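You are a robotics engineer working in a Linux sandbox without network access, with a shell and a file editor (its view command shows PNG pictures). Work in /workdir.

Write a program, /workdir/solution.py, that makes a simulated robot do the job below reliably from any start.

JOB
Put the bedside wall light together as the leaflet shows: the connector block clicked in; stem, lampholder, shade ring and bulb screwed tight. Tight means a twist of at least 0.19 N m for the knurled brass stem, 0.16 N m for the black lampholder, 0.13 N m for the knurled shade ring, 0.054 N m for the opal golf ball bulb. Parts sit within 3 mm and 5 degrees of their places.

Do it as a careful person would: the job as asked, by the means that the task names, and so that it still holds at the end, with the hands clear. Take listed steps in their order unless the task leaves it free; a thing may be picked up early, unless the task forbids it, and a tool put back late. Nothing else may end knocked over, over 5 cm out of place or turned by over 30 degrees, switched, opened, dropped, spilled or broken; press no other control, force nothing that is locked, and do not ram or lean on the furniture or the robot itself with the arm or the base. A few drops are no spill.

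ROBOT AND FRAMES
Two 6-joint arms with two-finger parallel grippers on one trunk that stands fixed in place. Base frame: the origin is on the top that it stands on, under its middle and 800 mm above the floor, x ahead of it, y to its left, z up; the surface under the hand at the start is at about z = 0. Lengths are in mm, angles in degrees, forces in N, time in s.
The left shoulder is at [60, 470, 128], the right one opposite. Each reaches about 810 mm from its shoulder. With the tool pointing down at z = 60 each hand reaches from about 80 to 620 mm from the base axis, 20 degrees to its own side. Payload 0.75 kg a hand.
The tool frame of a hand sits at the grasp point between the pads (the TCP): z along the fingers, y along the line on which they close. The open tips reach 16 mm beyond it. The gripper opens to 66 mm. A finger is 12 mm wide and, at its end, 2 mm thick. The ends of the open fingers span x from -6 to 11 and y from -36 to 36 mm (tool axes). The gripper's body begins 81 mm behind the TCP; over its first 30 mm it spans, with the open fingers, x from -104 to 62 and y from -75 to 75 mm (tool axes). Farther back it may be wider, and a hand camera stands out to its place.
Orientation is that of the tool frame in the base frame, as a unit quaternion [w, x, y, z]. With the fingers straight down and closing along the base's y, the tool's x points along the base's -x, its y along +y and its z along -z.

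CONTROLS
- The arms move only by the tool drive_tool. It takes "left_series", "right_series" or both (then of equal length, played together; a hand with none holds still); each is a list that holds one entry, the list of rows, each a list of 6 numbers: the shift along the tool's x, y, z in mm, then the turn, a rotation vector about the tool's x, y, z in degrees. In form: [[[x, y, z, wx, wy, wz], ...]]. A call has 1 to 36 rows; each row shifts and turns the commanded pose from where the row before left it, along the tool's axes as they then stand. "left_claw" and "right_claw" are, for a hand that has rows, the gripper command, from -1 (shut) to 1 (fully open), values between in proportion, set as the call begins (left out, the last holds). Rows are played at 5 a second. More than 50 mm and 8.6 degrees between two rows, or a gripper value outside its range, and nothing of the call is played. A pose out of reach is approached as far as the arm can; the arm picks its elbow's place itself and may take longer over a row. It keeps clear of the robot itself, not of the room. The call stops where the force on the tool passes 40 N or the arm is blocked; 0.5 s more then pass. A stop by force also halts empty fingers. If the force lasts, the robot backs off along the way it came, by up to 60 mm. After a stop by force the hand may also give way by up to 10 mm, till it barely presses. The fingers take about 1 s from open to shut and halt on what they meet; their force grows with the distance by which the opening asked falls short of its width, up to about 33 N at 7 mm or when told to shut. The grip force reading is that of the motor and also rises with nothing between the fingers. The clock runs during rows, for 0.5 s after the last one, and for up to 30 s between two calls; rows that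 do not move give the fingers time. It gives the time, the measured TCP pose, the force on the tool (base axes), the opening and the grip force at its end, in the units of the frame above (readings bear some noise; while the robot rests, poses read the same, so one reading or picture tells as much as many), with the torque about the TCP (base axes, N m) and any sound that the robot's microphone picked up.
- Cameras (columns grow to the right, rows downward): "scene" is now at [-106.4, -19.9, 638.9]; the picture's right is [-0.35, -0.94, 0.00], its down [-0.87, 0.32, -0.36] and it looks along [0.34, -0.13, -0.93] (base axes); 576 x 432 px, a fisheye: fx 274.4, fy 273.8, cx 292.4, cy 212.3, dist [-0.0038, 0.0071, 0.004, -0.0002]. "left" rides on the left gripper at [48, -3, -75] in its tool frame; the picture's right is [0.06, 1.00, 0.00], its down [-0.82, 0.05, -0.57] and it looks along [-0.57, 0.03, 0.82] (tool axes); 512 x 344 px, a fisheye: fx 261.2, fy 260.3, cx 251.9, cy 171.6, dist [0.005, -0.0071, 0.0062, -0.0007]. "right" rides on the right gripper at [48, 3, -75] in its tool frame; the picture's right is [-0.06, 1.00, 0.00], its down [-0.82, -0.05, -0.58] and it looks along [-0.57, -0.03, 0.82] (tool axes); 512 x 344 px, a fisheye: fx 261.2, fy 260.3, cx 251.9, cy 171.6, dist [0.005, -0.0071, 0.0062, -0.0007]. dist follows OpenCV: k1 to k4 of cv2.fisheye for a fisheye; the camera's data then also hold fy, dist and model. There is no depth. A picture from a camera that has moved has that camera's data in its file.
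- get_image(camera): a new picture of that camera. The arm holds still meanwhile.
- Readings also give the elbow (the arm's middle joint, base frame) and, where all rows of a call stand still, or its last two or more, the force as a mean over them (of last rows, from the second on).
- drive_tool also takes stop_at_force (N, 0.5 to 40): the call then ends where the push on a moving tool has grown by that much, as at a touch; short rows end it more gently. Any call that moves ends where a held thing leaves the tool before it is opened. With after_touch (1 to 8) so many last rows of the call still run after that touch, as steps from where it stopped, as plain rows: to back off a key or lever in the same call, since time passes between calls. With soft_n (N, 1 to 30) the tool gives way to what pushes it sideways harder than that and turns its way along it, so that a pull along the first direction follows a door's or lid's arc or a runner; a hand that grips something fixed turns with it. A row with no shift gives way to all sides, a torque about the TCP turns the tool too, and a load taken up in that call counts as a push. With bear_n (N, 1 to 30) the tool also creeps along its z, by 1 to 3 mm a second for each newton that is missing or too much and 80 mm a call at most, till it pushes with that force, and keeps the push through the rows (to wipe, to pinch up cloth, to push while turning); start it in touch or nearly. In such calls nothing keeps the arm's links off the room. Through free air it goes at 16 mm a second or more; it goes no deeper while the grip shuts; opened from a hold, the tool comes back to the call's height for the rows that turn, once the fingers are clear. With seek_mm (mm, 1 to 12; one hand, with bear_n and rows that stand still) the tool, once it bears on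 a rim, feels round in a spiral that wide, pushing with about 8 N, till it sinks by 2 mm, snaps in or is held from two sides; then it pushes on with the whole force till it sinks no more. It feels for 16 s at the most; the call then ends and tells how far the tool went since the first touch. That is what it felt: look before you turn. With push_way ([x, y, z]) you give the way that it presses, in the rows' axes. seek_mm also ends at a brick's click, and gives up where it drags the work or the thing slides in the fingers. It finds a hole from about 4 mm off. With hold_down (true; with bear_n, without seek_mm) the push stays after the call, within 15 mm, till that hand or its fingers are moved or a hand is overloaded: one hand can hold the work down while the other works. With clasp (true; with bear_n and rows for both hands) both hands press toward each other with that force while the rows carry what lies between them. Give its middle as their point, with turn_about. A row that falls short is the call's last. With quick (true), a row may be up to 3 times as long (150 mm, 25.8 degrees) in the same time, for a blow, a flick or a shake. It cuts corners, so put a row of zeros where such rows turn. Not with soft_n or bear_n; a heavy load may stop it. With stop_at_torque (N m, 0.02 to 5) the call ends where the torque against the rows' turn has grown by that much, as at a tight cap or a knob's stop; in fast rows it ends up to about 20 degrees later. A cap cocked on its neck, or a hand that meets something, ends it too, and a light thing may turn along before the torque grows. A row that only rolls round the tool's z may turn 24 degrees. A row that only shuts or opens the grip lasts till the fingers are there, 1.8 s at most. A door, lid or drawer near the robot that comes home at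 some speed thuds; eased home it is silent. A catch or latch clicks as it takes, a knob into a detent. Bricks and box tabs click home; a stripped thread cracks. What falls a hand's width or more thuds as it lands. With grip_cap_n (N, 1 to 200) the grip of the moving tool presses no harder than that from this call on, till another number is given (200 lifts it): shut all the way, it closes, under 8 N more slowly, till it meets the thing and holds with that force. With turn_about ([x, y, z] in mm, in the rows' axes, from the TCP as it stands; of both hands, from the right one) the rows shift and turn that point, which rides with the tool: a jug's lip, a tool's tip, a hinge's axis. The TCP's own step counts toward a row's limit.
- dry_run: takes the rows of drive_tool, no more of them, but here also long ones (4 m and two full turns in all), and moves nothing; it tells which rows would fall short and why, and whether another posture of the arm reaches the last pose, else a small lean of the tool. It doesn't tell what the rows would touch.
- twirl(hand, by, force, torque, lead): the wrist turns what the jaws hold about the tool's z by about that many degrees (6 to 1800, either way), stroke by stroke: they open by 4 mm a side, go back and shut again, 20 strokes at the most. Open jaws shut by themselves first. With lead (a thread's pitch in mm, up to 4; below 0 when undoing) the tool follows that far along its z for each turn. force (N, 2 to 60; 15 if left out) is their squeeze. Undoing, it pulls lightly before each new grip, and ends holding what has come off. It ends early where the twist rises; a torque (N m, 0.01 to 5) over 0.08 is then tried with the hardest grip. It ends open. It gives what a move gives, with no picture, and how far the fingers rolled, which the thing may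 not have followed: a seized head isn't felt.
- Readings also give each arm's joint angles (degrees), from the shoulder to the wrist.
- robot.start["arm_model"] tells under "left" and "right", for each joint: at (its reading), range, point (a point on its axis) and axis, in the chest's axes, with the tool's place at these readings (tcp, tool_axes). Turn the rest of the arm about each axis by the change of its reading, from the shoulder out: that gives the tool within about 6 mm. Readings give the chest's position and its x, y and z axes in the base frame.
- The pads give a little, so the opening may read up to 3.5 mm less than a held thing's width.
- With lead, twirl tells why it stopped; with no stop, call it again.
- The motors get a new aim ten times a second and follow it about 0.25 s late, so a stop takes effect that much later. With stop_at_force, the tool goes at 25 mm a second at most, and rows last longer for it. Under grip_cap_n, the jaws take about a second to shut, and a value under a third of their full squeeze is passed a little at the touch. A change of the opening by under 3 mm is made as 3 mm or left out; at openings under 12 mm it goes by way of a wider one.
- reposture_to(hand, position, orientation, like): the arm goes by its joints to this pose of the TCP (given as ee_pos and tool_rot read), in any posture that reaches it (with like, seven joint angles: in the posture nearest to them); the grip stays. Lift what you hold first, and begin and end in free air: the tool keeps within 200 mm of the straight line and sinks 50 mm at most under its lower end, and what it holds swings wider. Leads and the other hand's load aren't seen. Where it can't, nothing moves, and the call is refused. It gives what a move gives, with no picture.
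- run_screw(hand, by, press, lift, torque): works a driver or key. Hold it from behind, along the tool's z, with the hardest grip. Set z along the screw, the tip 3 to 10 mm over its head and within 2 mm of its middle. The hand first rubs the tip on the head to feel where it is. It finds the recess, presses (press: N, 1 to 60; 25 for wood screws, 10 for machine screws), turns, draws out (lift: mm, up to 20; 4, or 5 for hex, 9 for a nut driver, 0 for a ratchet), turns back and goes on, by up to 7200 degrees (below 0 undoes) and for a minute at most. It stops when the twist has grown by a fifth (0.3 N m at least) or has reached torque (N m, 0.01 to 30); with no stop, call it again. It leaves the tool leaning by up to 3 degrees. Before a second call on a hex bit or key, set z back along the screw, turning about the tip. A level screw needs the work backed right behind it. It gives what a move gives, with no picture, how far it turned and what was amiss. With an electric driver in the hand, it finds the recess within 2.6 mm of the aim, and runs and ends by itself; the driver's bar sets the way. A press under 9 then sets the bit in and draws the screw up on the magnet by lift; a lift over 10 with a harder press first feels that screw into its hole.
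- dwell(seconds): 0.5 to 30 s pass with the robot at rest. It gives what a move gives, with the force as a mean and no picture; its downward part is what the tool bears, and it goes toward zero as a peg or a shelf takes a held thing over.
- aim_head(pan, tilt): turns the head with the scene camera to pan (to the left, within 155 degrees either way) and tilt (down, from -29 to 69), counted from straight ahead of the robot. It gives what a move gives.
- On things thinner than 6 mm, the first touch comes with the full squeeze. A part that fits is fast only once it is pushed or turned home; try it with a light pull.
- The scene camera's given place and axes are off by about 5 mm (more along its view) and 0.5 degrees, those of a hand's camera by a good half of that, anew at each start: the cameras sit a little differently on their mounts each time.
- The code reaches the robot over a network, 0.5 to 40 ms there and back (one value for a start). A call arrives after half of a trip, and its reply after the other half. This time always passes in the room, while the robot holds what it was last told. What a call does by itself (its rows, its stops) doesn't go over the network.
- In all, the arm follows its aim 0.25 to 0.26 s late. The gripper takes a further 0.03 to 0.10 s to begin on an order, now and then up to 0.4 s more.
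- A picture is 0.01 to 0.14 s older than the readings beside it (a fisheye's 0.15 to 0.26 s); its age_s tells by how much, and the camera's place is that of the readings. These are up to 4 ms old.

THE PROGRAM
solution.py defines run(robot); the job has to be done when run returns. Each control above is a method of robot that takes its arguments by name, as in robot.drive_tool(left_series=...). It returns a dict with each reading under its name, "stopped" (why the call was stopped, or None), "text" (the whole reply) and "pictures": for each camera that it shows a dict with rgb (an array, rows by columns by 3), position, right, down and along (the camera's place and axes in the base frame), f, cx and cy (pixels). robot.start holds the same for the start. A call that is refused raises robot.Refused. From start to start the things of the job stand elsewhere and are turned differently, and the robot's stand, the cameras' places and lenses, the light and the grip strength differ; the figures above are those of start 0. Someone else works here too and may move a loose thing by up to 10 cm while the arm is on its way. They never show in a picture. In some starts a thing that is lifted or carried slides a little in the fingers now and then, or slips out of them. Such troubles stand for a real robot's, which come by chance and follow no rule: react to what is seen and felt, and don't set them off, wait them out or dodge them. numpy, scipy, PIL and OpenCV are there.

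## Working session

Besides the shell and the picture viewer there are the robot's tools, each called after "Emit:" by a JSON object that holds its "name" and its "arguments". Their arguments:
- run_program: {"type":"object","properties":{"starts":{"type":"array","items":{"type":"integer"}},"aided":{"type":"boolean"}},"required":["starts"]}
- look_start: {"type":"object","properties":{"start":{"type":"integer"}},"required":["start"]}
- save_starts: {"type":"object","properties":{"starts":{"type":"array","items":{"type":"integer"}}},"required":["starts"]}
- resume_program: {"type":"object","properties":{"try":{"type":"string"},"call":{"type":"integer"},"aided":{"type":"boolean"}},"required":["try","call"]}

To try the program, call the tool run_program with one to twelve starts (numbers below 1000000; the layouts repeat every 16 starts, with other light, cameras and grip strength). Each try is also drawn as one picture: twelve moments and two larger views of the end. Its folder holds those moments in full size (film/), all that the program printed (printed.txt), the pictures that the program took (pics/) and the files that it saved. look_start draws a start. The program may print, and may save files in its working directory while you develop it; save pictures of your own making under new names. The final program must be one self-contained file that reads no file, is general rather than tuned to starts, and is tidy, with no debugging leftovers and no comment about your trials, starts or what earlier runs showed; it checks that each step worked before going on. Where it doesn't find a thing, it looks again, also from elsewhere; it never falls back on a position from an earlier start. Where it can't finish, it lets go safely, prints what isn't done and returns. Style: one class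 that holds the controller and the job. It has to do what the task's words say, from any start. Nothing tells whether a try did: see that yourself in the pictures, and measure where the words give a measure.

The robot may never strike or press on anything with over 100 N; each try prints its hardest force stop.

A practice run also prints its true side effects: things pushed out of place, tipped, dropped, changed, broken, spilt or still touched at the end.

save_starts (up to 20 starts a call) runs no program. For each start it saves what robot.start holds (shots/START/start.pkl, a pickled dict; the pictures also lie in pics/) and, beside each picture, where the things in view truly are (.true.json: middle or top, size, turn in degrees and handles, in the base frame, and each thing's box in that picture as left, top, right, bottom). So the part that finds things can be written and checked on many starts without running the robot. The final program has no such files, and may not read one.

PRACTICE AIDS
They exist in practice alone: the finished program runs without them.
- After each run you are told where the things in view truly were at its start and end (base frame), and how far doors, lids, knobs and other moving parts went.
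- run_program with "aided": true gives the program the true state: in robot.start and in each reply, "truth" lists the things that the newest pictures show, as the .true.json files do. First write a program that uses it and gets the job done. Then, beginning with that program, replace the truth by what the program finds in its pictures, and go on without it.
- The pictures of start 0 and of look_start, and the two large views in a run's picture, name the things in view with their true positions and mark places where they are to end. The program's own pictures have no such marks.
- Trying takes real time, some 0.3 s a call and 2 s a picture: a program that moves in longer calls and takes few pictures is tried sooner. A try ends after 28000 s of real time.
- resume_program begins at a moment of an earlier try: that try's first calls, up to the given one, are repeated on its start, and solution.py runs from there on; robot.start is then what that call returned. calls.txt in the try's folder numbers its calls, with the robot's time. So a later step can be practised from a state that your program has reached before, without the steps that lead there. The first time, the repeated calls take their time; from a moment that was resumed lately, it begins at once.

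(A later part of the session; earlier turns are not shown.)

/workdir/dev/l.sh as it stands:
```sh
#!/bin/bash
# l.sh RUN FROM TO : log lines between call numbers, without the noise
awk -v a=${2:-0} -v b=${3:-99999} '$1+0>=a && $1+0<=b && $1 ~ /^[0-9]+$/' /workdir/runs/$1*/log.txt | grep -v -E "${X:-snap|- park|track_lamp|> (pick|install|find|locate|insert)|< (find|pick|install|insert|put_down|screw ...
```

Emit:
{"name": "run_program", "arguments": {"starts": [41,29,33,34,36,37,39,40], "aided": true}}

```text
start 41: the program ran to its end; ended at 1302 s after 610 calls; force stops 0; side effects: none; picture: runs/031_start41/film.png
truly, at the start (base frame, mm): brass wall light cover middle [350.0, 190.0, 25.0], turned 8.0 degrees; brass lampholder cup middle [408.0, 73.0, 20.0], turned -44.0 degrees; enamel dish shade middle [355.0, -155.0, 25.0], turned -90.0 degrees; lever connector block middle [236.0, 67.0, 19.0], turned 140.0 degrees; knurled brass stem middle [236.0, 136.0, 25.0], turned 37.0 degrees; black lampholder middle [427.0, 260.0, 31.0], turned -97.0 degrees; knurled shade ring middle [193.0, -110.0, 19.0], turned -123.0 degrees; opal golf ball bulb middle [325.0, -298.0, 35.0], turned -171.0 degrees; oak wall light pattress middle [310.0, 40.0, 40.0], turned -90.0 degrees; wall kit board middle [310.0, 40.0, 14.0], turned -90.0 degrees; arbor press ram middle [525.0, -280.0, 190.0], slid to -0.0 (shut 0.0, open 40.0); fluted dowel middle [525.0, -280.0, 82.0], slid to 0.0 (shut 0.0, open 25.0); bedside wall light leaflet middle [566.0, 49.0, 133.0], turned -90.0 degrees; dowel joint block middle [525.0, -280.0, 50.0], turned -90.0 degrees; arbor press lever middle [575.0, -328.0, 308.0], turned to -0.0 degrees (shut 0.0, open 100.0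); drill driver chuck middle [387.0, 460.0, 208.0], turned to -0.0 degrees (shut 0.0, open 360.0)
truly, at the end (base frame, mm): brass wall light cover middle [311.0, 40.0, 43.0], turned -91.0 degrees; enamel dish shade middle [310.0, 41.0, 132.0], turned 51.0 degrees; knurled brass stem middle [310.0, 40.0, 83.0], turned -25.0 degrees; black lampholder middle [310.0, 40.0, 124.0], turned -45.0 degrees; knurled shade ring middle [310.0, 40.0, 129.0], turned 180.0 degrees; opal golf ball bulb middle [310.0, 40.0, 169.0], turned -63.0 degrees; glue gun switch middle [300.0, -570.0, 149.0], turned to -8.0 degrees (shut -8.0, open 8.0); drill driver chuck middle [387.0, 460.0, 208.0], turned to -0.0 degrees (shut 0.0, open 360.0); oak wall light pattress middle [310.0, 40.0, 40.0], turned -90.0 degrees; wall kit board middle [310.0, 40.0, 14.0], turned -90.0 degrees
truly, parts that move: arbor press ram slides from 0 (shut) to 40 (open) mm: -0 at the start, -0 to -0 on the way, -0 at the end; fluted dowel slides from 0 (shut) to 25 (open) mm: 0 at the start, 0 to 0 on the way, 0 at the end; arbor press lever turns from 0 (shut) to 100 (open) degrees: -0 at the start, -0 to -0 on the way, -0 at the end; drill driver chuck turns from 0 (shut) to 360 (open) degrees: -0 at the start, -0 to -0 on the way, -0 at the end; glue gun switch turns from -8 (shut) to 8 (open) degrees: -8 at the start, -8 to -8 on the way, -8 at the end; glue gun trigger slides from 0 (shut) to 12 (open) mm: -0 at the start, -0 to -0 on the way, -0 at the end; drill driver direction switch slides from 0 (shut) to 8 (open) mm: 0 at the start, 0 to 0 on the way, 0 at the end; drill driver battery release button slides from 0 (shut) to 4 (open) mm: -0 at the start, -0 to -0 on the way, -0 at the end
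connector block: fitted
brass cover: fitted
stem: fitted
cup: fitted
lampholder: fitted
shade: fitted
shade ring: fitted
bulb: fitted
The wall light is put together.

start 29: the program ran to its end; ended at 1260 s after 585 calls; force stops 0; side effects: none; picture: runs/031_start29/film.png
truly, at the start (base frame, mm): brass wall light cover middle [305.0, 283.0, 25.0], turned -114.0 degrees; brass lampholder cup middle [398.0, 99.0, 20.0], turned -119.0 degrees; enamel dish shade middle [355.0, -105.0, 25.0], turned -90.0 degrees; lever connector block middle [213.0, 373.0, 19.0], turned 155.0 degrees; knurled brass stem middle [221.0, 303.0, 25.0], turned 166.0 degrees; black lampholder middle [397.0, 276.0, 31.0], turned 143.0 degrees; knurled shade ring middle [216.0, 1.0, 19.0], turned -179.0 degrees; opal golf ball bulb middle [333.0, -413.0, 18.0], turned 149.0 degrees; drill driver chuck middle [387.0, 510.0, 208.0], turned to -0.0 degrees (shut 0.0, open 360.0); drill driver trigger middle [482.0, 510.0, 160.0], slid to -0.0 (shut 0.0, open 8.0); drill driver direction switch middle [512.0, 506.0, 175.0], slid to 0.0 (shut 0.0, open 8.0); drill driver middle [495.0, 510.0, 144.0], turned 90.0 degrees; oak wall light pattress middle [310.0, 90.0, 40.0], turned -90.0 degrees; wall kit board middle [310.0, 90.0, 14.0], turned -90.0 degrees; drill driver battery release button middle [456.0, 510.0, 38.0], slid to -0.0 (shut 0.0, open 4.0); laser level switch middle [590.0, 400.0, 88.0], turned to -8.0 degrees (shut -8.0, open 8.0)
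truly, at the end (base frame, mm): brass wall light cover middle [310.0, 89.0, 43.0], turned -91.0 degrees; enamel dish shade middle [311.0, 90.0, 132.0], turned -39.0 degrees; knurled brass stem middle [310.0, 90.0, 83.0], turned -24.0 degrees; black lampholder middle [310.0, 90.0, 124.0], turned -28.0 degrees; knurled shade ring middle [310.0, 90.0, 129.0], turned 86.0 degrees; opal golf ball bulb middle [310.0, 90.0, 169.0], turned 56.0 degrees; glue gun switch middle [300.0, -520.0, 149.0], turned to -8.0 degrees (shut -8.0, open 8.0); glue gun trigger middle [291.0, -504.0, 85.0], slid to -0.0 (shut 0.0, open 12.0); glue gun middle [286.0, -496.0, 73.0], turned -150.0 degrees; oak wall light pattress middle [310.0, 90.0, 40.0], turned -91.0 degrees; wall kit board middle [310.0, 89.0, 14.0], turned -90.0 degrees
truly, parts that move: drill driver chuck turns from 0 (shut) to 360 (open) degrees: -0 at the start, -0 to -0 on the way, -0 at the end; drill driver trigger slides from 0 (shut) to 8 (open) mm: -0 at the start, -0 to -0 on the way, -0 at the end; drill driver direction switch slides from 0 (shut) to 8 (open) mm: 0 at the start, 0 to 0 on the way, 0 at the end; drill driver battery release button slides from 0 (shut) to 4 (open) mm: -0 at the start, -0 to -0 on the way, -0 at the end; laser level switch turns from -8 (shut) to 8 (open) degrees: -8 at the start, -8 to -8 on the way, -8 at the end; glue gun trigger slides from 0 (shut) to 12 (open) mm: -0 at the start, -0 to -0 on the way, -0 at the end; arbor press ram slides from 0 (shut) to 40 (open) mm: -0 at the start, -0 to -0 on the way, -0 at the end; fluted dowel slides from 0 (shut) to 25 (open) mm: 0 at the start, 0 to 0 on the way, 0 at the end
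connector block: fitted
brass cover: fitted
stem: fitted
cup: fitted
lampholder: fitted
shade: fitted
shade ring: fitted
bulb: fitted
The wall light is put together.

start 33: the program ran to its end; ended at 1310 s after 612 calls; force stops 0; side effects: none; picture: runs/031_start33/film.png
truly, at the start (base frame, mm): brass wall light cover middle [295.0, 150.0, 25.0], turned -90.0 degrees; brass lampholder cup middle [414.0, -69.0, 20.0], turned -148.0 degrees; enamel dish shade middle [355.0, -255.0, 25.0], turned -90.0 degrees; lever connector block middle [237.0, 212.0, 19.0], turned 155.0 degrees; knurled brass stem middle [236.0, 155.0, 25.0], turned 102.0 degrees; black lampholder middle [414.0, 156.0, 31.0], turned -85.0 degrees; knurled shade ring middle [228.0, -149.0, 19.0], turned -91.0 degrees; opal golf ball bulb middle [317.0, -378.0, 30.0], turned -152.0 degrees; arbor press ram middle [525.0, -380.0, 190.0], slid to -0.0 (shut 0.0, open 40.0); arbor press lever middle [575.0, -428.0, 308.0], turned to -0.0 degrees (shut 0.0, open 100.0); fluted dowel middle [525.0, -380.0, 82.0], slid to 0.0 (shut 0.0, open 25.0); dowel joint block middle [525.0, -380.0, 50.0], turned -90.0 degrees; glue gun switch middle [300.0, -670.0, 149.0], turned to -8.0 degrees (shut -8.0, open 8.0); drill driver chuck middle [387.0, 360.0, 208.0], turned to -0.0 degrees (shut 0.0, open 360.0); glue gun trigger middle [291.0, -654.0, 85.0], slid to -0.0 (shut 0.0, open 12.0); glue gun middle [286.0, -646.0, 73.0], turned -150.0 degrees
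truly, at the end (base frame, mm): brass wall light cover middle [310.0, -62.0, 43.0], turned 90.0 degrees; enamel dish shade middle [309.0, -62.0, 132.0], turned -53.0 degrees; knurled brass stem middle [309.0, -61.0, 83.0], turned 152.0 degrees; black lampholder middle [309.0, -61.0, 124.0], turned -34.0 degrees; knurled shade ring middle [309.0, -61.0, 129.0], turned 104.0 degrees; opal golf ball bulb middle [309.0, -61.0, 169.0], turned -122.0 degrees; drill driver chuck middle [387.0, 360.0, 208.0], turned to -0.0 degrees (shut 0.0, open 360.0); opened caulk cartridge middle [309.0, 447.0, 29.0], turned -94.0 degrees; oak wall light pattress middle [309.0, -61.0, 40.0], turned -90.0 degrees
truly, parts that move: arbor press ram slides from 0 (shut) to 40 (open) mm: -0 at the start, -0 to -0 on the way, -0 at the end; arbor press lever turns from 0 (shut) to 100 (open) degrees: -0 at the start, -0 to -0 on the way, -0 at the end; fluted dowel slides from 0 (shut) to 25 (open) mm: 0 at the start, 0 to 0 on the way, 0 at the end; glue gun switch turns from -8 (shut) to 8 (open) degrees: -8 at the start, -8 to -8 on the way, -8 at the end; drill driver chuck turns from 0 (shut) to 360 (open) degrees: -0 at the start, -0 to -0 on the way, -0 at the end; glue gun trigger slides from 0 (shut) to 12 (open) mm: -0 at the start, -0 to -0 on the way, -0 at the end; drill driver trigger slides from 0 (shut) to 8 (open) mm: -0 at the start, -0 to -0 on the way, -0 at the end; laser level switch turns from -8 (shut) to 8 (open) degrees: -8 at the start, -8 to -8 on the way, -8 at the end
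connector block: fitted
brass cover: fitted
stem: fitted
cup: fitted
lampholder: fitted
shade: fitted
shade ring: fitted
bulb: fitted
The wall light is put together.

start 34: the program ran to its end; ended at 1628 s after 773 calls; force stops 0; side effects: none; picture: runs/031_start34/film.png
truly, at the start (base frame, mm): brass wall light cover middle [295.0, 150.0, 25.0], turned -90.0 degrees; brass lampholder cup middle [398.0, 4.0, 20.0], turned -92.0 degrees; enamel dish shade middle [355.0, -255.0, 25.0], turned -90.0 degrees; lever connector block middle [211.0, -12.0, 19.0], turned 98.0 degrees; knurled brass stem middle [219.0, 193.0, 25.0], turned -166.0 degrees; black lampholder middle [425.0, 195.0, 31.0], turned 27.0 degrees; knurled shade ring middle [238.0, -213.0, 19.0], turned -166.0 degrees; opal golf ball bulb middle [411.0, -391.0, 30.0], turned 53.0 degrees; oak wall light pattress middle [310.0, -60.0, 40.0], turned -90.0 degrees; drill driver chuck middle [387.0, 360.0, 208.0], turned to -0.0 degrees (shut 0.0, open 360.0); wall kit board middle [310.0, -60.0, 14.0], turned -90.0 degrees; arbor press ram middle [525.0, -380.0, 190.0], slid to -0.0 (shut 0.0, open 40.0); drill driver direction switch middle [512.0, 356.0, 175.0], slid to 0.0 (shut 0.0, open 8.0); drill driver middle [495.0, 360.0, 144.0], turned 90.0 degrees; bedside wall light leaflet middle [585.0, -57.0, 133.0], turned -88.0 degrees; laser level switch middle [590.0, 250.0, 88.0], turned to -8.0 degrees (shut -8.0, open 8.0)
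truly, at the end (base frame, mm): brass wall light cover middle [311.0, -58.0, 43.0], turned 91.0 degrees; brass lampholder cup middle [310.0, -59.0, 104.0], turned -86.0 degrees; enamel dish shade middle [309.0, -59.0, 132.0], turned 83.0 degrees; knurled brass stem middle [311.0, -59.0, 83.0], turned 19.0 degrees; black lampholder middle [311.0, -59.0, 124.0], turned 165.0 degrees; knurled shade ring middle [311.0, -59.0, 129.0], turned 55.0 degrees; opal golf ball bulb middle [311.0, -59.0, 169.0], turned 147.0 degrees; drill driver chuck middle [387.0, 360.0, 208.0], turned to -0.0 degrees (shut 0.0, open 360.0); oak wall light pattress middle [311.0, -59.0, 40.0], turned -89.0 degrees; wall kit board middle [311.0, -59.0, 14.0], turned -90.0 degrees
truly, parts that move: drill driver chuck turns from 0 (shut) to 360 (open) degrees: -0 at the start, -0 to -0 on the way, -0 at the end; arbor press ram slides from 0 (shut) to 40 (open) mm: -0 at the start, -0 to -0 on the way, -0 at the end; drill driver direction switch slides from 0 (shut) to 8 (open) mm: 0 at the start, 0 to 0 on the way, 0 at the end; laser level switch turns from -8 (shut) to 8 (open) degrees: -8 at the start, -8 to -8 on the way, -8 at the end; drill driver battery release button slides from 0 (shut) to 4 (open) mm: -0 at the start, -0 to -0 on the way, -0 at the end; glue gun trigger slides from 0 (shut) to 12 (open) mm: -0 at the start, -0 to -0 on the way, -0 at the end; arbor press lever turns from 0 (shut) to 100 (open) degrees: -0 at the start, -0 to -0 on the way, -0 at the end; fluted dowel slides from 0 (shut) to 25 (open) mm: 0 at the start, 0 to 0 on the way, 0 at the end
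connector block: fitted
brass cover: fitted
stem: fitted
cup: it has been moved
cup: fitted
lampholder: fitted
shade: fitted
shade ring: it is no longer on its thread
shade ring: fitted
bulb: fitted
The wall light is put together.

start 36: the program ran to its end; ended at 1312 s after 617 calls; force stops 0; side effects: none; picture: runs/031_start36/film.png
truly, at the start (base frame, mm): brass wall light cover middle [268.0, 207.0, 25.0], turned 162.0 degrees; brass lampholder cup middle [364.0, -47.0, 20.0], turned 162.0 degrees; enamel dish shade middle [305.0, -205.0, 25.0], turned -90.0 degrees; lever connector block middle [176.0, 15.0, 19.0], turned 170.0 degrees; knurled brass stem middle [175.0, 225.0, 40.0], turned -90.0 degrees; black lampholder middle [266.0, 98.0, 31.0], turned -25.0 degrees; knurled shade ring middle [143.0, -162.0, 19.0], turned 24.0 degrees; opal golf ball bulb middle [393.0, -331.0, 36.0], turned -165.0 degrees; arbor press ram middle [475.0, -330.0, 190.0], slid to -0.0 (shut 0.0, open 40.0); drill driver chuck middle [337.0, 410.0, 208.0], turned to -0.0 degrees (shut 0.0, open 360.0); oak wall light pattress middle [260.0, -10.0, 40.0], turned -90.0 degrees; wall kit board middle [260.0, -10.0, 14.0], turned -90.0 degrees; bedside wall light leaflet middle [528.0, 4.0, 133.0], turned -87.0 degrees; drill driver trigger middle [432.0, 410.0, 160.0], slid to -0.0 (shut 0.0, open 8.0); laser level switch middle [540.0, 300.0, 88.0], turned to -8.0 degrees (shut -8.0, open 8.0); drill driver direction switch middle [462.0, 406.0, 175.0], slid to 0.0 (shut 0.0, open 8.0)
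truly, at the end (base frame, mm): brass wall light cover middle [261.0, -9.0, 43.0], turned 90.0 degrees; enamel dish shade middle [260.0, -9.0, 132.0], turned 97.0 degrees; knurled brass stem middle [260.0, -9.0, 83.0], turned 54.0 degrees; black lampholder middle [260.0, -9.0, 124.0], turned -105.0 degrees; knurled shade ring middle [260.0, -9.0, 129.0], turned 156.0 degrees; opal golf ball bulb middle [260.0, -9.0, 169.0], turned 138.0 degrees; drill driver chuck middle [337.0, 410.0, 208.0], turned to -0.0 degrees (shut 0.0, open 360.0); oak wall light pattress middle [260.0, -9.0, 40.0], turned -90.0 degrees; wall kit board middle [260.0, -10.0, 14.0], turned -90.0 degrees; glue gun switch middle [250.0, -620.0, 149.0], turned to -8.0 degrees (shut -8.0, open 8.0); glue gun trigger middle [241.0, -604.0, 85.0], slid to -0.0 (shut 0.0, open 12.0); drill driver trigger middle [432.0, 410.0, 160.0], slid to -0.0 (shut 0.0, open 8.0)
truly, parts that move: arbor press ram slides from 0 (shut) to 40 (open) mm: -0 at the start, -0 to -0 on the way, -0 at the end; drill driver chuck turns from 0 (shut) to 360 (open) degrees: -0 at the start, -0 to -0 on the way, -0 at the end; drill driver trigger slides from 0 (shut) to 8 (open) mm: -0 at the start, -0 to -0 on the way, -0 at the end; laser level switch turns from -8 (shut) to 8 (open) degrees: -8 at the start, -8 to -8 on the way, -8 at the end; drill driver direction switch slides from 0 (shut) to 8 (open) mm: 0 at the start, 0 to 0 on the way, 0 at the end; drill driver battery release button slides from 0 (shut) to 4 (open) mm: -0 at the start, -0 to -0 on the way, -0 at the end; glue gun switch turns from -8 (shut) to 8 (open) degrees: -8 at the start, -8 to -8 on the way, -8 at the end; arbor press lever turns from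 0 (shut) to 100 (open) degrees: -0 at the start, -0 to -0 on the way, -0 at the end
connector block: fitted
brass cover: fitted
stem: fitted
cup: it has been moved
cup: fitted
lampholder: fitted
shade: fitted
shade ring: fitted
bulb: fitted
The wall light is put together.

start 37: the program ran to its end; ended at 1359 s after 683 calls; force stops 0; side effects: none; picture: runs/031_start37/film.png
truly, at the start (base frame, mm): brass wall light cover middle [306.0, 285.0, 25.0], turned -84.0 degrees; brass lampholder cup middle [377.0, 217.0, 20.0], turned -7.0 degrees; enamel dish shade middle [355.0, -105.0, 25.0], turned -90.0 degrees; lever connector block middle [206.0, 187.0, 19.0], turned -164.0 degrees; knurled brass stem middle [229.0, 271.0, 25.0], turned 144.0 degrees; black lampholder middle [429.0, 350.0, 31.0], turned 45.0 degrees; knurled shade ring middle [230.0, -70.0, 19.0], turned -90.0 degrees; opal golf ball bulb middle [444.0, -395.0, 18.0], turned 140.0 degrees; drill driver chuck middle [387.0, 510.0, 208.0], turned to -0.0 degrees (shut 0.0, open 360.0); arbor press ram middle [525.0, -230.0, 190.0], slid to -0.0 (shut 0.0, open 40.0); oak wall light pattress middle [310.0, 90.0, 40.0], turned -90.0 degrees; drill driver trigger middle [482.0, 510.0, 160.0], slid to -0.0 (shut 0.0, open 8.0); drill driver direction switch middle [512.0, 506.0, 175.0], slid to 0.0 (shut 0.0, open 8.0); wall kit board middle [310.0, 90.0, 14.0], turned -90.0 degrees; drill driver middle [495.0, 510.0, 144.0], turned 90.0 degrees; fluted dowel middle [525.0, -230.0, 82.0], slid to 0.0 (shut 0.0, open 25.0)
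truly, at the end (base frame, mm): brass wall light cover middle [311.0, 89.0, 43.0], turned -90.0 degrees; brass lampholder cup middle [310.0, 89.0, 104.0], turned -28.0 degrees; enamel dish shade middle [311.0, 90.0, 132.0], turned -26.0 degrees; knurled brass stem middle [310.0, 90.0, 83.0], turned -35.0 degrees; black lampholder middle [310.0, 90.0, 124.0], turned 180.0 degrees; knurled shade ring middle [310.0, 90.0, 129.0], turned 79.0 degrees; opal golf ball bulb middle [310.0, 90.0, 169.0], turned 50.0 degrees; glue gun switch middle [300.0, -520.0, 149.0], turned to -8.0 degrees (shut -8.0, open 8.0); glue gun trigger middle [291.0, -504.0, 85.0], slid to -0.0 (shut 0.0, open 12.0); glue gun middle [286.0, -496.0, 73.0], turned -150.0 degrees; oak wall light pattress middle [310.0, 90.0, 40.0], turned -90.0 degrees; wall kit board middle [311.0, 89.0, 14.0], turned -90.0 degrees
truly, parts that move: drill driver chuck turns from 0 (shut) to 360 (open) degrees: -0 at the start, -0 to -0 on the way, -0 at the end; arbor press ram slides from 0 (shut) to 40 (open) mm: -0 at the start, -0 to -0 on the way, -0 at the end; drill driver trigger slides from 0 (shut) to 8 (open) mm: -0 at the start, -0 to -0 on the way, -0 at the end; drill driver direction switch slides from 0 (shut) to 8 (open) mm: 0 at the start, 0 to 0 on the way, 0 at the end; fluted dowel slides from 0 (shut) to 25 (open) mm: 0 at the start, 0 to 0 on the way, 0 at the end; glue gun trigger slides from 0 (shut) to 12 (open) mm: -0 at the start, -0 to -0 on the way, -0 at the end; drill driver battery release button slides from 0 (shut) to 4 (open) mm: -0 at the start, -0 to -0 on the way, -0 at the end; arbor press lever turns from 0 (shut) to 100 (open) degrees: -0 at the start, -0 to -0 on the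 way, -0 at the end
connector block: fitted
brass cover: fitted
stem: fitted
cup: fitted
lampholder: fitted
shade: fitted
shade ring: fitted
bulb: fitted
The wall light is put together.

start 39: the program ran to its end; ended at 1239 s after 593 calls; force stops 0; side effects: none; picture: runs/031_start39/film.png
truly, at the start (base frame, mm): brass wall light cover middle [253.0, 237.0, 25.0], turned -75.0 degrees; brass lampholder cup middle [253.0, 114.0, 20.0], turned 41.0 degrees; enamel dish shade middle [305.0, -205.0, 25.0], turned -90.0 degrees; lever connector block middle [183.0, -55.0, 19.0], turned 6.0 degrees; knurled brass stem middle [162.0, 205.0, 25.0], turned 67.0 degrees; black lampholder middle [345.0, -57.0, 31.0], turned -65.0 degrees; knurled shade ring middle [114.0, -157.0, 16.0], turned -120.0 degrees; opal golf ball bulb middle [292.0, -316.0, 30.0], turned 56.0 degrees; drill driver chuck middle [337.0, 410.0, 208.0], turned to -0.0 degrees (shut 0.0, open 360.0); oak wall light pattress middle [260.0, -10.0, 40.0], turned -90.0 degrees; arbor press ram middle [475.0, -330.0, 190.0], slid to -0.0 (shut 0.0, open 40.0); wall kit board middle [260.0, -10.0, 14.0], turned -90.0 degrees; bedside wall light leaflet middle [535.0, -6.0, 133.0], turned -89.0 degrees; drill driver trigger middle [432.0, 410.0, 160.0], slid to -0.0 (shut 0.0, open 8.0); drill driver direction switch middle [462.0, 406.0, 175.0], slid to 0.0 (shut 0.0, open 8.0); drill driver middle [445.0, 410.0, 144.0], turned 90.0 degrees
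truly, at the end (base frame, mm): brass wall light cover middle [260.0, -12.0, 43.0], turned -90.0 degrees; enamel dish shade middle [260.0, -11.0, 132.0], turned 81.0 degrees; knurled brass stem middle [260.0, -12.0, 83.0], turned -127.0 degrees; black lampholder middle [260.0, -12.0, 124.0], turned -51.0 degrees; knurled shade ring middle [260.0, -12.0, 129.0], turned -83.0 degrees; opal golf ball bulb middle [260.0, -12.0, 169.0], turned -43.0 degrees; drill driver chuck middle [337.0, 410.0, 208.0], turned to -0.0 degrees (shut 0.0, open 360.0); glue gun switch middle [250.0, -620.0, 149.0], turned to -8.0 degrees (shut -8.0, open 8.0); oak wall light pattress middle [260.0, -12.0, 40.0], turned -90.0 degrees; glue gun trigger middle [241.0, -604.0, 85.0], slid to -0.0 (shut 0.0, open 12.0); wall kit board middle [260.0, -11.0, 14.0], turned -90.0 degrees
truly, parts that move: drill driver chuck turns from 0 (shut) to 360 (open) degrees: -0 at the start, -0 to -0 on the way, -0 at the end; arbor press ram slides from 0 (shut) to 40 (open) mm: -0 at the start, -0 to -0 on the way, -0 at the end; drill driver trigger slides from 0 (shut) to 8 (open) mm: -0 at the start, -0 to -0 on the way, -0 at the end; drill driver direction switch slides from 0 (shut) to 8 (open) mm: 0 at the start, 0 to 0 on the way, 0 at the end; drill driver battery release button slides from 0 (shut) to 4 (open) mm: -0 at the start, -0 to -0 on the way, -0 at the end; glue gun switch turns from -8 (shut) to 8 (open) degrees: -8 at the start, -8 to -8 on the way, -8 at the end; arbor press lever turns from 0 (shut) to 100 (open) degrees: -0 at the start, -0 to -0 on the way, -0 at the end; laser level switch turns from -8 (shut) to 8 (open) degrees: -8 at the start, -8 to -8 on the way, -8 at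 the end
connector block: fitted
brass cover: fitted
stem: fitted
cup: fitted
lampholder: fitted
shade: fitted
shade ring: fitted
bulb: fitted
The wall light is put together.

start 40: the program ran to its end; ended at 1428 s after 691 calls; force stops 0; side effects: none; picture: runs/031_start40/film.png
truly, at the start (base frame, mm): brass wall light cover middle [295.0, 250.0, 25.0], turned -90.0 degrees; brass lampholder cup middle [410.0, 58.0, 20.0], turned -89.0 degrees; enamel dish shade middle [355.0, -155.0, 25.0], turned -90.0 degrees; lever connector block middle [210.0, 223.0, 19.0], turned 25.0 degrees; knurled brass stem middle [237.0, 83.0, 25.0], turned -155.0 degrees; black lampholder middle [371.0, 278.0, 31.0], turned 139.0 degrees; knurled shade ring middle [196.0, -111.0, 19.0], turned 37.0 degrees; opal golf ball bulb middle [310.0, -319.0, 27.0], turned -150.0 degrees; oak wall light pattress middle [310.0, 40.0, 40.0], turned -90.0 degrees; wall kit board middle [310.0, 40.0, 14.0], turned -90.0 degrees; bedside wall light leaflet middle [568.0, 58.0, 133.0], turned -90.0 degrees; drill driver chuck middle [387.0, 460.0, 208.0], turned to -0.0 degrees (shut 0.0, open 360.0); arbor press ram middle [525.0, -280.0, 190.0], slid to -0.0 (shut 0.0, open 40.0); drill driver trigger middle [482.0, 460.0, 160.0], slid to -0.0 (shut 0.0, open 8.0); fluted dowel middle [525.0, -280.0, 82.0], slid to 0.0 (shut 0.0, open 25.0); drill driver middle [495.0, 460.0, 144.0], turned 90.0 degrees
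truly, at the end (base frame, mm): brass wall light cover middle [311.0, 39.0, 43.0], turned 90.0 degrees; brass lampholder cup middle [311.0, 40.0, 104.0], turned -112.0 degrees; enamel dish shade middle [311.0, 39.0, 132.0], turned 51.0 degrees; knurled brass stem middle [311.0, 40.0, 83.0], turned 1.0 degrees; black lampholder middle [311.0, 40.0, 124.0], turned -91.0 degrees; knurled shade ring middle [311.0, 40.0, 129.0], turned -19.0 degrees; opal golf ball bulb middle [311.0, 40.0, 169.0], turned -148.0 degrees; glue gun switch middle [300.0, -570.0, 149.0], turned to -8.0 degrees (shut -8.0, open 8.0); drill driver chuck middle [387.0, 460.0, 208.0], turned to -0.0 degrees (shut 0.0, open 360.0); glue gun middle [286.0, -546.0, 73.0], turned -150.0 degrees
truly, parts that move: drill driver chuck turns from 0 (shut) to 360 (open) degrees: -0 at the start, -0 to -0 on the way, -0 at the end; arbor press ram slides from 0 (shut) to 40 (open) mm: -0 at the start, -0 to -0 on the way, -0 at the end; drill driver trigger slides from 0 (shut) to 8 (open) mm: -0 at the start, -0 to -0 on the way, -0 at the end; fluted dowel slides from 0 (shut) to 25 (open) mm: 0 at the start, 0 to 0 on the way, 0 at the end; drill driver battery release button slides from 0 (shut) to 4 (open) mm: -0 at the start, -0 to -0 on the way, -0 at the end; glue gun switch turns from -8 (shut) to 8 (open) degrees: -8 at the start, -8 to -8 on the way, -8 at the end; glue gun trigger slides from 0 (shut) to 12 (open) mm: -0 at the start, -0 to -0 on the way, -0 at the end; arbor press lever turns from 0 (shut) to 100 (open) degrees: -0 at the start, -0 to -0 on the way, -0 at the end
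connector block: fitted
brass cover: fitted
stem: fitted
cup: fitted
lampholder: fitted
shade: fitted
shade ring: fitted
bulb: fitted
The wall light is put together.
```

```bash
cd /workdir; grep -E "XX|!! " runs/031_*/log.txt | grep -v -E "torque grew|snap|click" | cut -c1-240; grep -n "tighten" runs/031_*/log.txt | cut -c1-170 | sed 's/runs.031_start//; s/log.txt:[0-9]*://' | head -50
```

```text
runs/031_start34/log.txt: 248  530   XX confirm it has been moved [r [73.2 65.5 80.2] t15 r-114 o65.7 F[0.4 0.4 3.2] tw-0.04]
runs/031_start34/log.txt: 597 1214   XX regrip it is no longer on its thread [r [ -0.3   1.0 164.4] t0 r-165 o0.0 F[-1.5 -2.4  1.4] tw-0.01]
runs/031_start36/log.txt: 205  444   XX confirm it has been moved [r [105.5 -35.7  79.7] t0 r-2 o66.0 F[-6.7 -9.4 -1.4] tw-0.02]
29/ 209  451    - tighten True [l [ 1.7  0.7 90.9] t0 r-156 o23.7 F[0.7 0.8 0.5] tw0.02] 
29/ 349  750    - tighten True [l [ -0.4   1.2 142.9] t0 r-160 o26.4 F[-1.6  0.9  0.6] tw-0.04] 
29/ 472 1014    - tighten True [l [  0.3   2.3 143.9] t1 r-157 o40.6 F[-1.1  1.6 -0.9] tw-0.01] 
29/ 576 1242   - tighten True [l [  1.7  -0.4 192.5] t0 r-147 o43.5 F[-0.8  1.6 -1.0] tw-0.06] 
33/ 217  465    - tighten True [r [-0.4  0.1 91.9] t0 r-157 o23.7 F[-2.2 -2.2  0.2] tw-0.03] 
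33/ 375  790    - tighten True [r [  0.2   0.7 145.2] t0 r-154 o26.5 F[-2.9 -4.4 -4.6] tw-0.07] 
33/ 494 1050    - tighten True [r [  1.0   1.3 146.1] t0 r-158 o40.7 F[-3.7 -4.1 -4.2] tw-0.15] 
33/ 603 1289   - tighten True [r [ -0.8  -0.5 191.5] t0 r-150 o43.6 F[-3.0 -3.4  0.7] tw-0.10] 
34/ 211  442    - tighten False [r [-1.0  0.6 91.7] t0 r-138 o23.8 F[-3.3 -3.7  0.1] tw0.08] 
34/ 227  476    - tighten True [r [-1.0  0.1 92.1] t0 r-155 o23.8 F[-1.1 -3.6 -0.3] tw-0.03] 
34/ 417  885    - tighten True [r [ -0.5   1.3 147.7] t0 r-153 o25.7 F[-2.8 -4.3  0.3] tw-0.04] 
34/ 654 1351   - tighten True [r [  1.8   0.9 147.7] t0 r-158 o40.6 F[-2.8 -3.9 -5.0] tw-0.05] 
34/ 764 1607   - tighten True [r [ -0.8  -0.4 189.7] t0 r-148 o43.6 F[-2.3 -3.3 -3.2] tw0.01] 
36/ 188  399    - tighten True [l [-0.7 -0.7 89.4] t0 r-164 o23.8 F[ 1.7 -4.1  3.8] tw-0.01] 
36/ 360  762    - tighten True [l [ -0.7  -0.1 145.3] t0 r-154 o26.6 F[ 1.7 -4.8  5.2] tw-0.04] 
36/ 485 1032    - tighten True [r [ -0.2  -0.4 149.5] t0 r-158 o40.8 F[1.7 4.6 5.7] tw-0.03] 
36/ 608 1293   - tighten True [r [  0.1  -0.3 190.3] t0 r-151 o43.4 F[2.9 6.2 5.5] tw-0.01] 
37/ 228  465    - tighten True [l [ 0.1 -0.9 92.8] t0 r-153 o23.4 F[-0.9  2.0 -1.7] tw-0.03] 
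37/ 401  812    - tighten True [l [  0.2  -0.4 145.6] t0 r-155 o26.6 F[-2.3  3.0  0.2] tw-0.01] 
37/ 569 1124    - tighten True [l [ -1.1   0.8 145.7] t0 r-156 o40.6 F[-2.1  2.9 -2.5] tw-0.04] 
37/ 674 1341   - tighten True [l [ -0.4   1.6 190.6] t0 r-152 o43.0 F[-0.6  0.5  0.2] tw0.02] 
39/ 219  436    - tighten True [l [ 0.9 -0.9 93.6] t0 r-159 o23.6 F[ 1.5 -4.6  4.2] tw-0.07] 
39/ 366  732    - tighten True [r [  0.8  -0.2 144.9] t0 r-156 o26.5 F[2.9 5.9 5.6] tw-0.05] 
39/ 476  977    - tighten True [r [  0.4  -0.2 147.3] t1 r-163 o40.6 F[1.5 5.8 0.8] tw0.01] 
39/ 584 1218   - tighten True [r [ -0.2  -0.5 187.1] t1 r-149 o42.2 F[2.0 6.4 7.0] tw0.00] 
40/ 213  447    - tighten True [l [-0.5 -0.6 93.7] t0 r-147 o23.6 F[-2.7  4.1 -0.2] tw0.02] 
40/ 395  805    - tighten True [l [ -0.4  -1.2 146.7] t0 r-151 o26.2 F[-3.9  8.4 -6.0] tw-0.05] 
40/ 580 1192    - tighten True [l [ -1.1   1.1 148.4] t0 r-157 o41.4 F[-2.2  5.4  0.3] tw-0.01] 
40/ 682 1410   - tighten True [l [ -0.2  -0.1 190.1] t0 r-153 o43.3 F[-3.1  7.1 -5.9] tw0.02] 
41/ 205  434    - tighten True [l [-2.0  0.0 92.1] t0 r-143 o23.6 F[-3.5  4.1 -2.0] tw-0.01] 
41/ 341  736    - tighten True [l [ -0.9   0.4 144.7] t0 r-153 o26.3 F[-4.5  7.5 -5.7] tw-0.10] 
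41/ 498 1054    - tighten True [l [ -0.9  -0.3 146.1] t0 r-164 o40.7 F[-5.0  7.6 -5.9] tw-0.06] 
41/ 601 1284   - tighten True [l [ -0.5   1.1 190.3] t0 r-146 o43.2 F[-4.7  7.2 -3.8] tw-0.04] 
```

View /workdir/runs/031_start41/film.png

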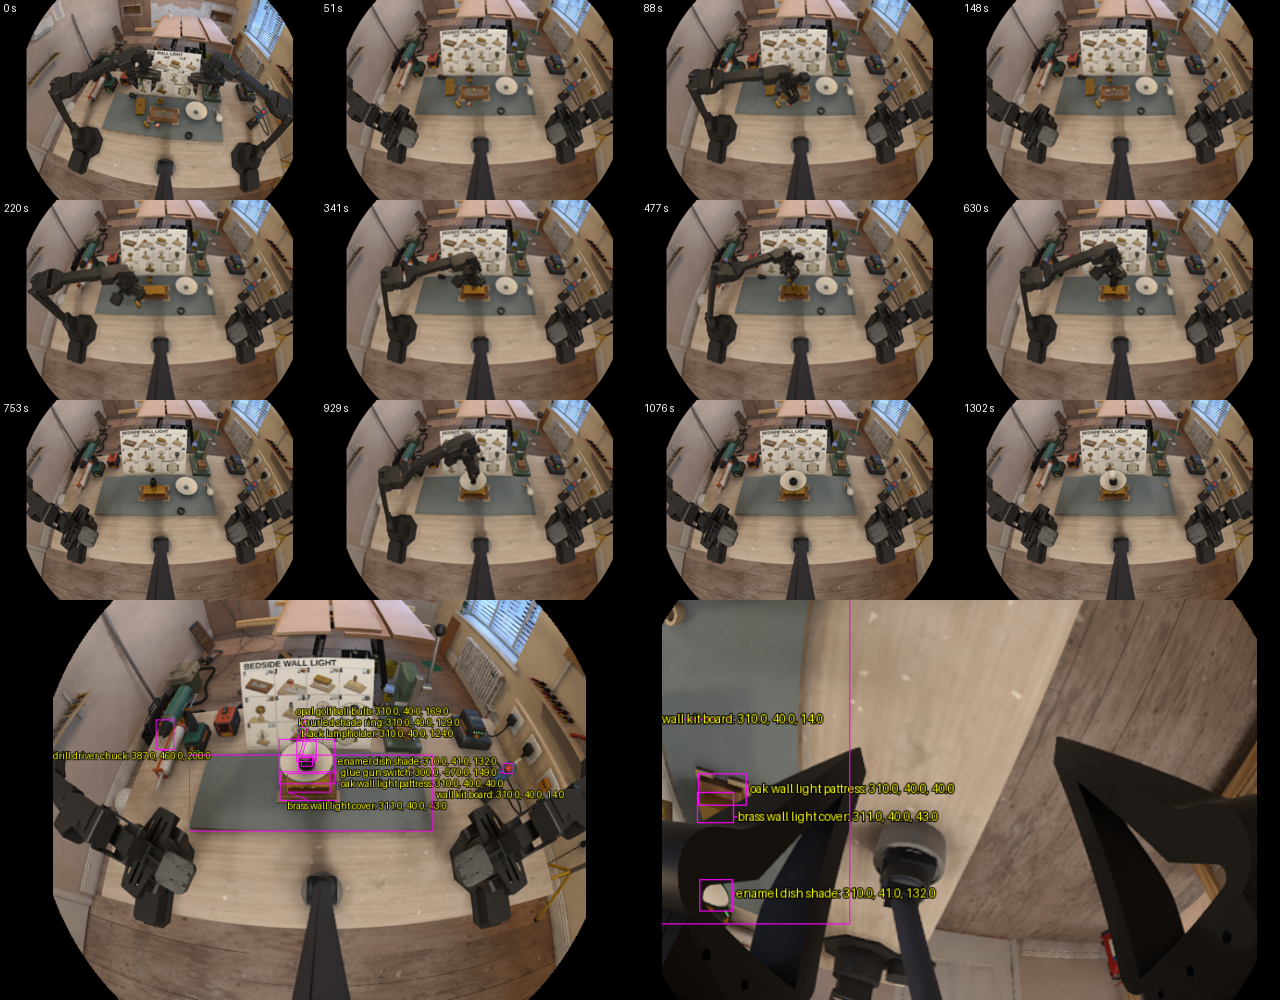

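```bash
cd /workdir && X="snap|park" W=230 dev/l.sh runs/031_start34 545 660 2>/dev/null | head -70 || cat dev/l.sh; cat dev/x_bulb.py
```

```text
def probe(d, part):
    arm = d.reach_thread(part)
    d.release(arm, 12); d.roll(arm, 0, 20); d.settle(arm, shift(z=part.pose[2, 3]) @ part.thread.hold.tool @ inv(turn(z=0)) if 0 else d.tool(arm), .8, 1); d.shut(arm, part.squeeze)
    def go(way, t, pace=.4):
        for _ in range(6):
            free = d.roll(arm, arm.sense * arm.command[5] + way * 35 * pace, pace, stop_at_torque=t)
            if not free or way < 0: break
        d.say('PROBE', way, t, 'free' if free else 'stop', 'roll %.1f tw %.2f' % (arm.sense * arm.q[5], arm.twist)); return free
    for t in (.02, .035, .05, .07, .09, .12, .16, .2, .3):
        if go(-1, t): break
    go(-1, .3, 1.)
    for t in (.02, .03, .04, .055, .07, .09, .12, .16): go(1, t)
    d.release(arm, 12); d.withdraw(arm); d.touched(); d.park(arm)
def main(d):
    d.work()
    if d.parts[-1].fitted: probe(d, d.parts[-1])
Dev.fails = 6
```

```bash
cd /workdir && cat dev/l.sh; awk '$1>=540 && $1<=660' runs/031_start34/log.txt | grep -v -E "snap|park| fit shade ring" | cut -c1-220 | head -60
```

```text
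#!/bin/bash
# l.sh RUN FROM TO : log lines between call numbers, without the noise
awk -v a=${2:-0} -v b=${3:-99999} '$1+0>=a && $1+0<=b && $1 ~ /^[0-9]+$/' /workdir/runs/$1*/log.txt | grep -v -E "${X:-snap|- park|track_lamp|> (pick|install|find|locate|insert)|< (find|pick|install|insert|put_down|screw|fit)|- (withdraw|survey|release)}" | sed -E 's/ +/ /g; s/\[ /[/g' | cut -c1-${W:-190}
 543 1094    - hover  [r [  0.7   0.3 176.1] t2 r-165 foot [  0.9  -0.5 152.8] t0.1 o41.9 F[-4.7 -7.2 -4.7] tw-0.03] 
 544 1096    - lower <[  0.6   0.5 147.4] t0.3 h-133> [r [  0.4   1.2 170.7] t2 r-165 foot [  0.6   0.5 147.4] t0.3 o41.9 F[0.2 1.4 6.8] tw0.03] 
 545 1098    - lower <[  1.0   0.9 146.0] t0.4 h-134> [r [  0.8   1.5 169.3] t2 r-165 foot [  1.0   0.9 146.0] t0.4 o41.9 F[1.1 2.2 8.9] tw-0.00] 
 545 1098   < insert <[  1.0   0.9 122.2] t0.0 h-134> [r [  0.8   1.5 169.3] t2 r-165 foot [  1.0   0.9 146.0] t0.4 o41.9 F[1.1 2.2 8.9] tw-0.00] 
 546 1100   - lower <[  2.0   2.0 141.1] t1.1 h-134> [r [  1.5   2.4 164.4] t3 r-165 foot [  2.0   2.0 141.1] t1.1 o41.9 F[ 1.2  2.1 19.2] tw0.04] 
 548 1103   - release  [r [  1.7   2.5 164.1] t3 r-165 o58.7 F[-3.7 -7.5 -1.9] tw0.01] 
 550 1106   - withdraw  [r [  0.8   2.0 213.1] t3 r-165 o65.7 F[-1.7 -2.7 -2.8] tw0.04] 
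 550 1106  < install  
 550 1106  == MARK inspect shade ring
 550 1106  > inspect shade ring
 552 1113   > track_lamp right
 556 1120   < track_lamp  
 562 1137  < inspect False shade ring: mine [  1.9   1.9 147.6] t1.1 ERR [-0.1  0.8 -1.4] t23 y46 
 562 1137  == MARK find shade ring
 562 1137  > find shade ring
 564 1141   - survey  
 564 1141   > locate shade ring [  1.9   1.9 147.6]
 569 1158   < locate False shade ring: mine [  1.9   1.9 147.6] t1.1 ERR [-0.1  0.8 -1.4] t23 y46 
 569 1158   == MARK inspect shade ring
 569 1158   > inspect shade ring
 577 1175   < inspect True shade ring: mine [  1.0   1.2 148.5] t6.3 ERR [-1.0  0.2 -0.5] t23 y46 
 577 1175  < find  cpu 4
 577 1175  > reach_thread shade ring
 577 1175   > track_lamp right
 577 1175   < track_lamp  
 585 1196   - shut  [r [  0.7   2.0 162.7] t0 r-165 o42.6 F[1.1 2.6 5.3] tw0.02] 
 586 1198  < reach_thread right 
 586 1198  > screw right shade ring
 588 1199    !! stopped in row 2 (right hand): the torque grew by the amount asked; the commanded pose is now the measured one | None
 588 1200   - stroke True [r [  1.3   0.8 162.5] t0 r-163 o42.6 F[-1.4 -2.3 -0.9] tw-0.01] 
 590 1202    - release  [r [  0.5   1.1 162.7] t0 r-163 o55.4 F[0.3 1.7 1.1] tw-0.01] 
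 597 1214    - shut  [r [ -0.3   1.0 164.4] t0 r-165 o0.0 F[-1.5 -2.4  1.4] tw-0.01] 
 597 1214   XX regrip it is no longer on its thread [r [ -0.3   1.0 164.4] t0 r-165 o0.0 F[-1.5 -2.4  1.4] tw-0.01]
 597 1214  > recover move(shade ring right tilt 0 w 43 final True <[ -72.1 -154.3   11.4] t0.0 h15> -> <[  0.0   0.0 122.2] t0.0 h60>)
 599 1217   - release  [r [  5.1  -1.1 164.6] t1 r-165 o25.4 F[4.2 0.1 7.9] tw-0.03] 
 601 1221   - withdraw  [r [  3.7   0.5 211.4] t1 r-165 o66.0 F[-5.3 -7.2 -4.1] tw0.06] 
 601 1221  < recover  
 601 1221  == MARK inspect shade ring
 601 1221  > inspect shade ring
 603 1224   > track_lamp right
 607 1229   < track_lamp  
 609 1234  < inspect True shade ring: mine [ -0.3  -0.5 135.8] t0.9 ERR [-0.3 -0.5 -0.2] t0 y63 
 609 1234  > reach_thread shade ring
 609 1234   > track_lamp right
 609 1234   < track_lamp  
 614 1251   - shut  [r [ -1.0  -0.3 153.9] t0 r-165 o41.2 F[-2.8 -4.2  1.3] tw0.03] 
 615 1252  < reach_thread right 
 615 1252  > screw right shade ring
 617 1261   - stroke False [r [ -1.0   0.0 150.8] t0 r164 o41.2 F[-2.9 -4.2 -0.1] tw0.02] 
 619 1263    - release  [r [ -0.8  -0.1 149.4] t0 r165 o55.1 F[2.5 2.0 3.4] tw-0.00] 
 624 1273    - shut  [r [ -0.9  -0.8 151.3] t0 r-165 o41.2 F[ 0.0 -0.8 -0.9] tw-0.01] 
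 624 1273   - regrip  [r [ -0.9  -0.8 151.3] t0 r-165 o41.2 F[ 0.0 -0.8 -0.9] tw-0.01] shade ring: mine [  0.0   0.0 133.7] t0.0 ERR [ 0.0  0.0 -1.3] t0 y93 
 626 1283   - stroke False [r [ -1.3  -0.5 148.6] t0 r165 o41.2 F[ 3.6  4.2 -0.2] tw0.03] 
 628 1285    - release  [r [ -2.3  -0.5 149.0] t0 r165 o55.1 F[-1.4 -3.8 -3.0] tw0.01] 
 634 1296    - shut  [r [  1.0   0.4 150.4] t0 r-165 o41.2 F[-4.8 -6.2  0.8] tw-0.00] 
 634 1296   - regrip  [r [  1.0   0.4 150.4] t0 r-165 o41.2 F[-4.8 -6.2  0.8] tw-0.00] shade ring: mine [  0.0   0.0 131.5] t0.0 ERR [ 0.0  0.0 -0.5] t0 y123 
 636 1310   - stroke False [r [ -0.3   0.3 147.1] t0 r80 o41.2 F[0.3 1.1 6.9] tw0.03] 
 638 1312    - release  [r [  0.1   0.2 146.9] t0 r80 o55.1 F[0.0 0.4 1.5] tw-0.03] 
 641 1319    - shut  [r [  0.9  -0.3 146.5] t0 r-165 o41.6 F[-2.4 -3.1  3.6] tw-0.00] 
 641 1319   - regrip  [r [  0.9  -0.3 146.5] t0 r-165 o41.6 F[-2.4 -3.1  3.6] tw-0.00] shade ring: mine [  0.0   0.0 129.6] t0.0 ERR [ 0.0  0.0 -0.4] t0 y-124 
```

```bash
cd /workdir && cat > /tmp/yaw.py <<'E'
import pickle,glob,sys
from types import SimpleNamespace as Record
for d in sorted(glob.glob('/workdir/runs/%s_*'%sys.argv[1])):
    L=pickle.load(open(d+'/log.pkl','rb')); out=[]
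    for name,word in (('stem','knurled brass stem'),('lampholder','black lampholder'),('shade ring','knurled shade ring')):
        ys=[(p.truth[word]['yaw']-p.truth['oak wall light pattress']['yaw']) for p in L['pics'] if name in p.fitted and word in p.fresh]
        ch=[round(ys[0],1)]
        for y in ys:
            if abs(y-ch[-1])>.6: ch.append(round(y,1))
        out.append('%s %s'%(name,ch))
    print(d[-8:],' | '.join(out))
E
python3 /tmp/yaw.py 031
```

```text
_start29 stem [72.0, 71.0, 67.0] | lampholder [69.0, 68.0, 70.0, 63.0] | shade ring [177.0, 178.0, 177.0, 178.0, 177.0]
_start33 stem [248.0, 251.0, 243.0, 242.0, 243.0, 242.0] | lampholder [63.0, 57.0, 58.0, 57.0, 56.0] | shade ring [195.0, 194.0]
_start34 stem [115.0, 114.0, 115.0, 109.0, 108.0, 109.0, 108.0] | lampholder [262.0, 258.0, 259.0, 261.0, 255.0, 254.0] | shade ring [145.0, 144.0]
_start36 stem [151.0, 152.0, 145.0, 144.0, 145.0, 144.0] | lampholder [-7.0, -8.0, -9.0, -14.0, -13.0, -14.0, -15.0] | shade ring [247.0, 246.0, 247.0, 246.0, 247.0, 246.0]
_start37 stem [61.0, 62.0, 57.0, 55.0] | lampholder [-82.0, -83.0, -82.0, -90.0, -89.0, -90.0, -89.0, 270.0] | shade ring [170.0, 169.0]
_start39 stem [-32.0, -30.0, -37.0, -36.0, -37.0] | lampholder [47.0, 46.0, 41.0, 40.0, 41.0, 39.0] | shade ring [8.0, 7.0, 8.0, 7.0]
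_start40 stem [97.0, 96.0, 102.0, 91.0, 92.0, 91.0, 90.0, 91.0] | lampholder [6.0, 7.0, 6.0, 7.0, 0.0, -1.0, 0.0, 1.0, -1.0] | shade ring [72.0, 71.0, 72.0, 71.0, 72.0, 71.0]
_start41 stem [71.0, 72.0, 71.0, 74.0, 65.0, 66.0, 65.0, 66.0, 65.0, 66.0, 65.0] | lampholder [52.0, 53.0, 52.0, 53.0, 46.0, 45.0] | shade ring [-90.0, -89.0, 270.0]
```

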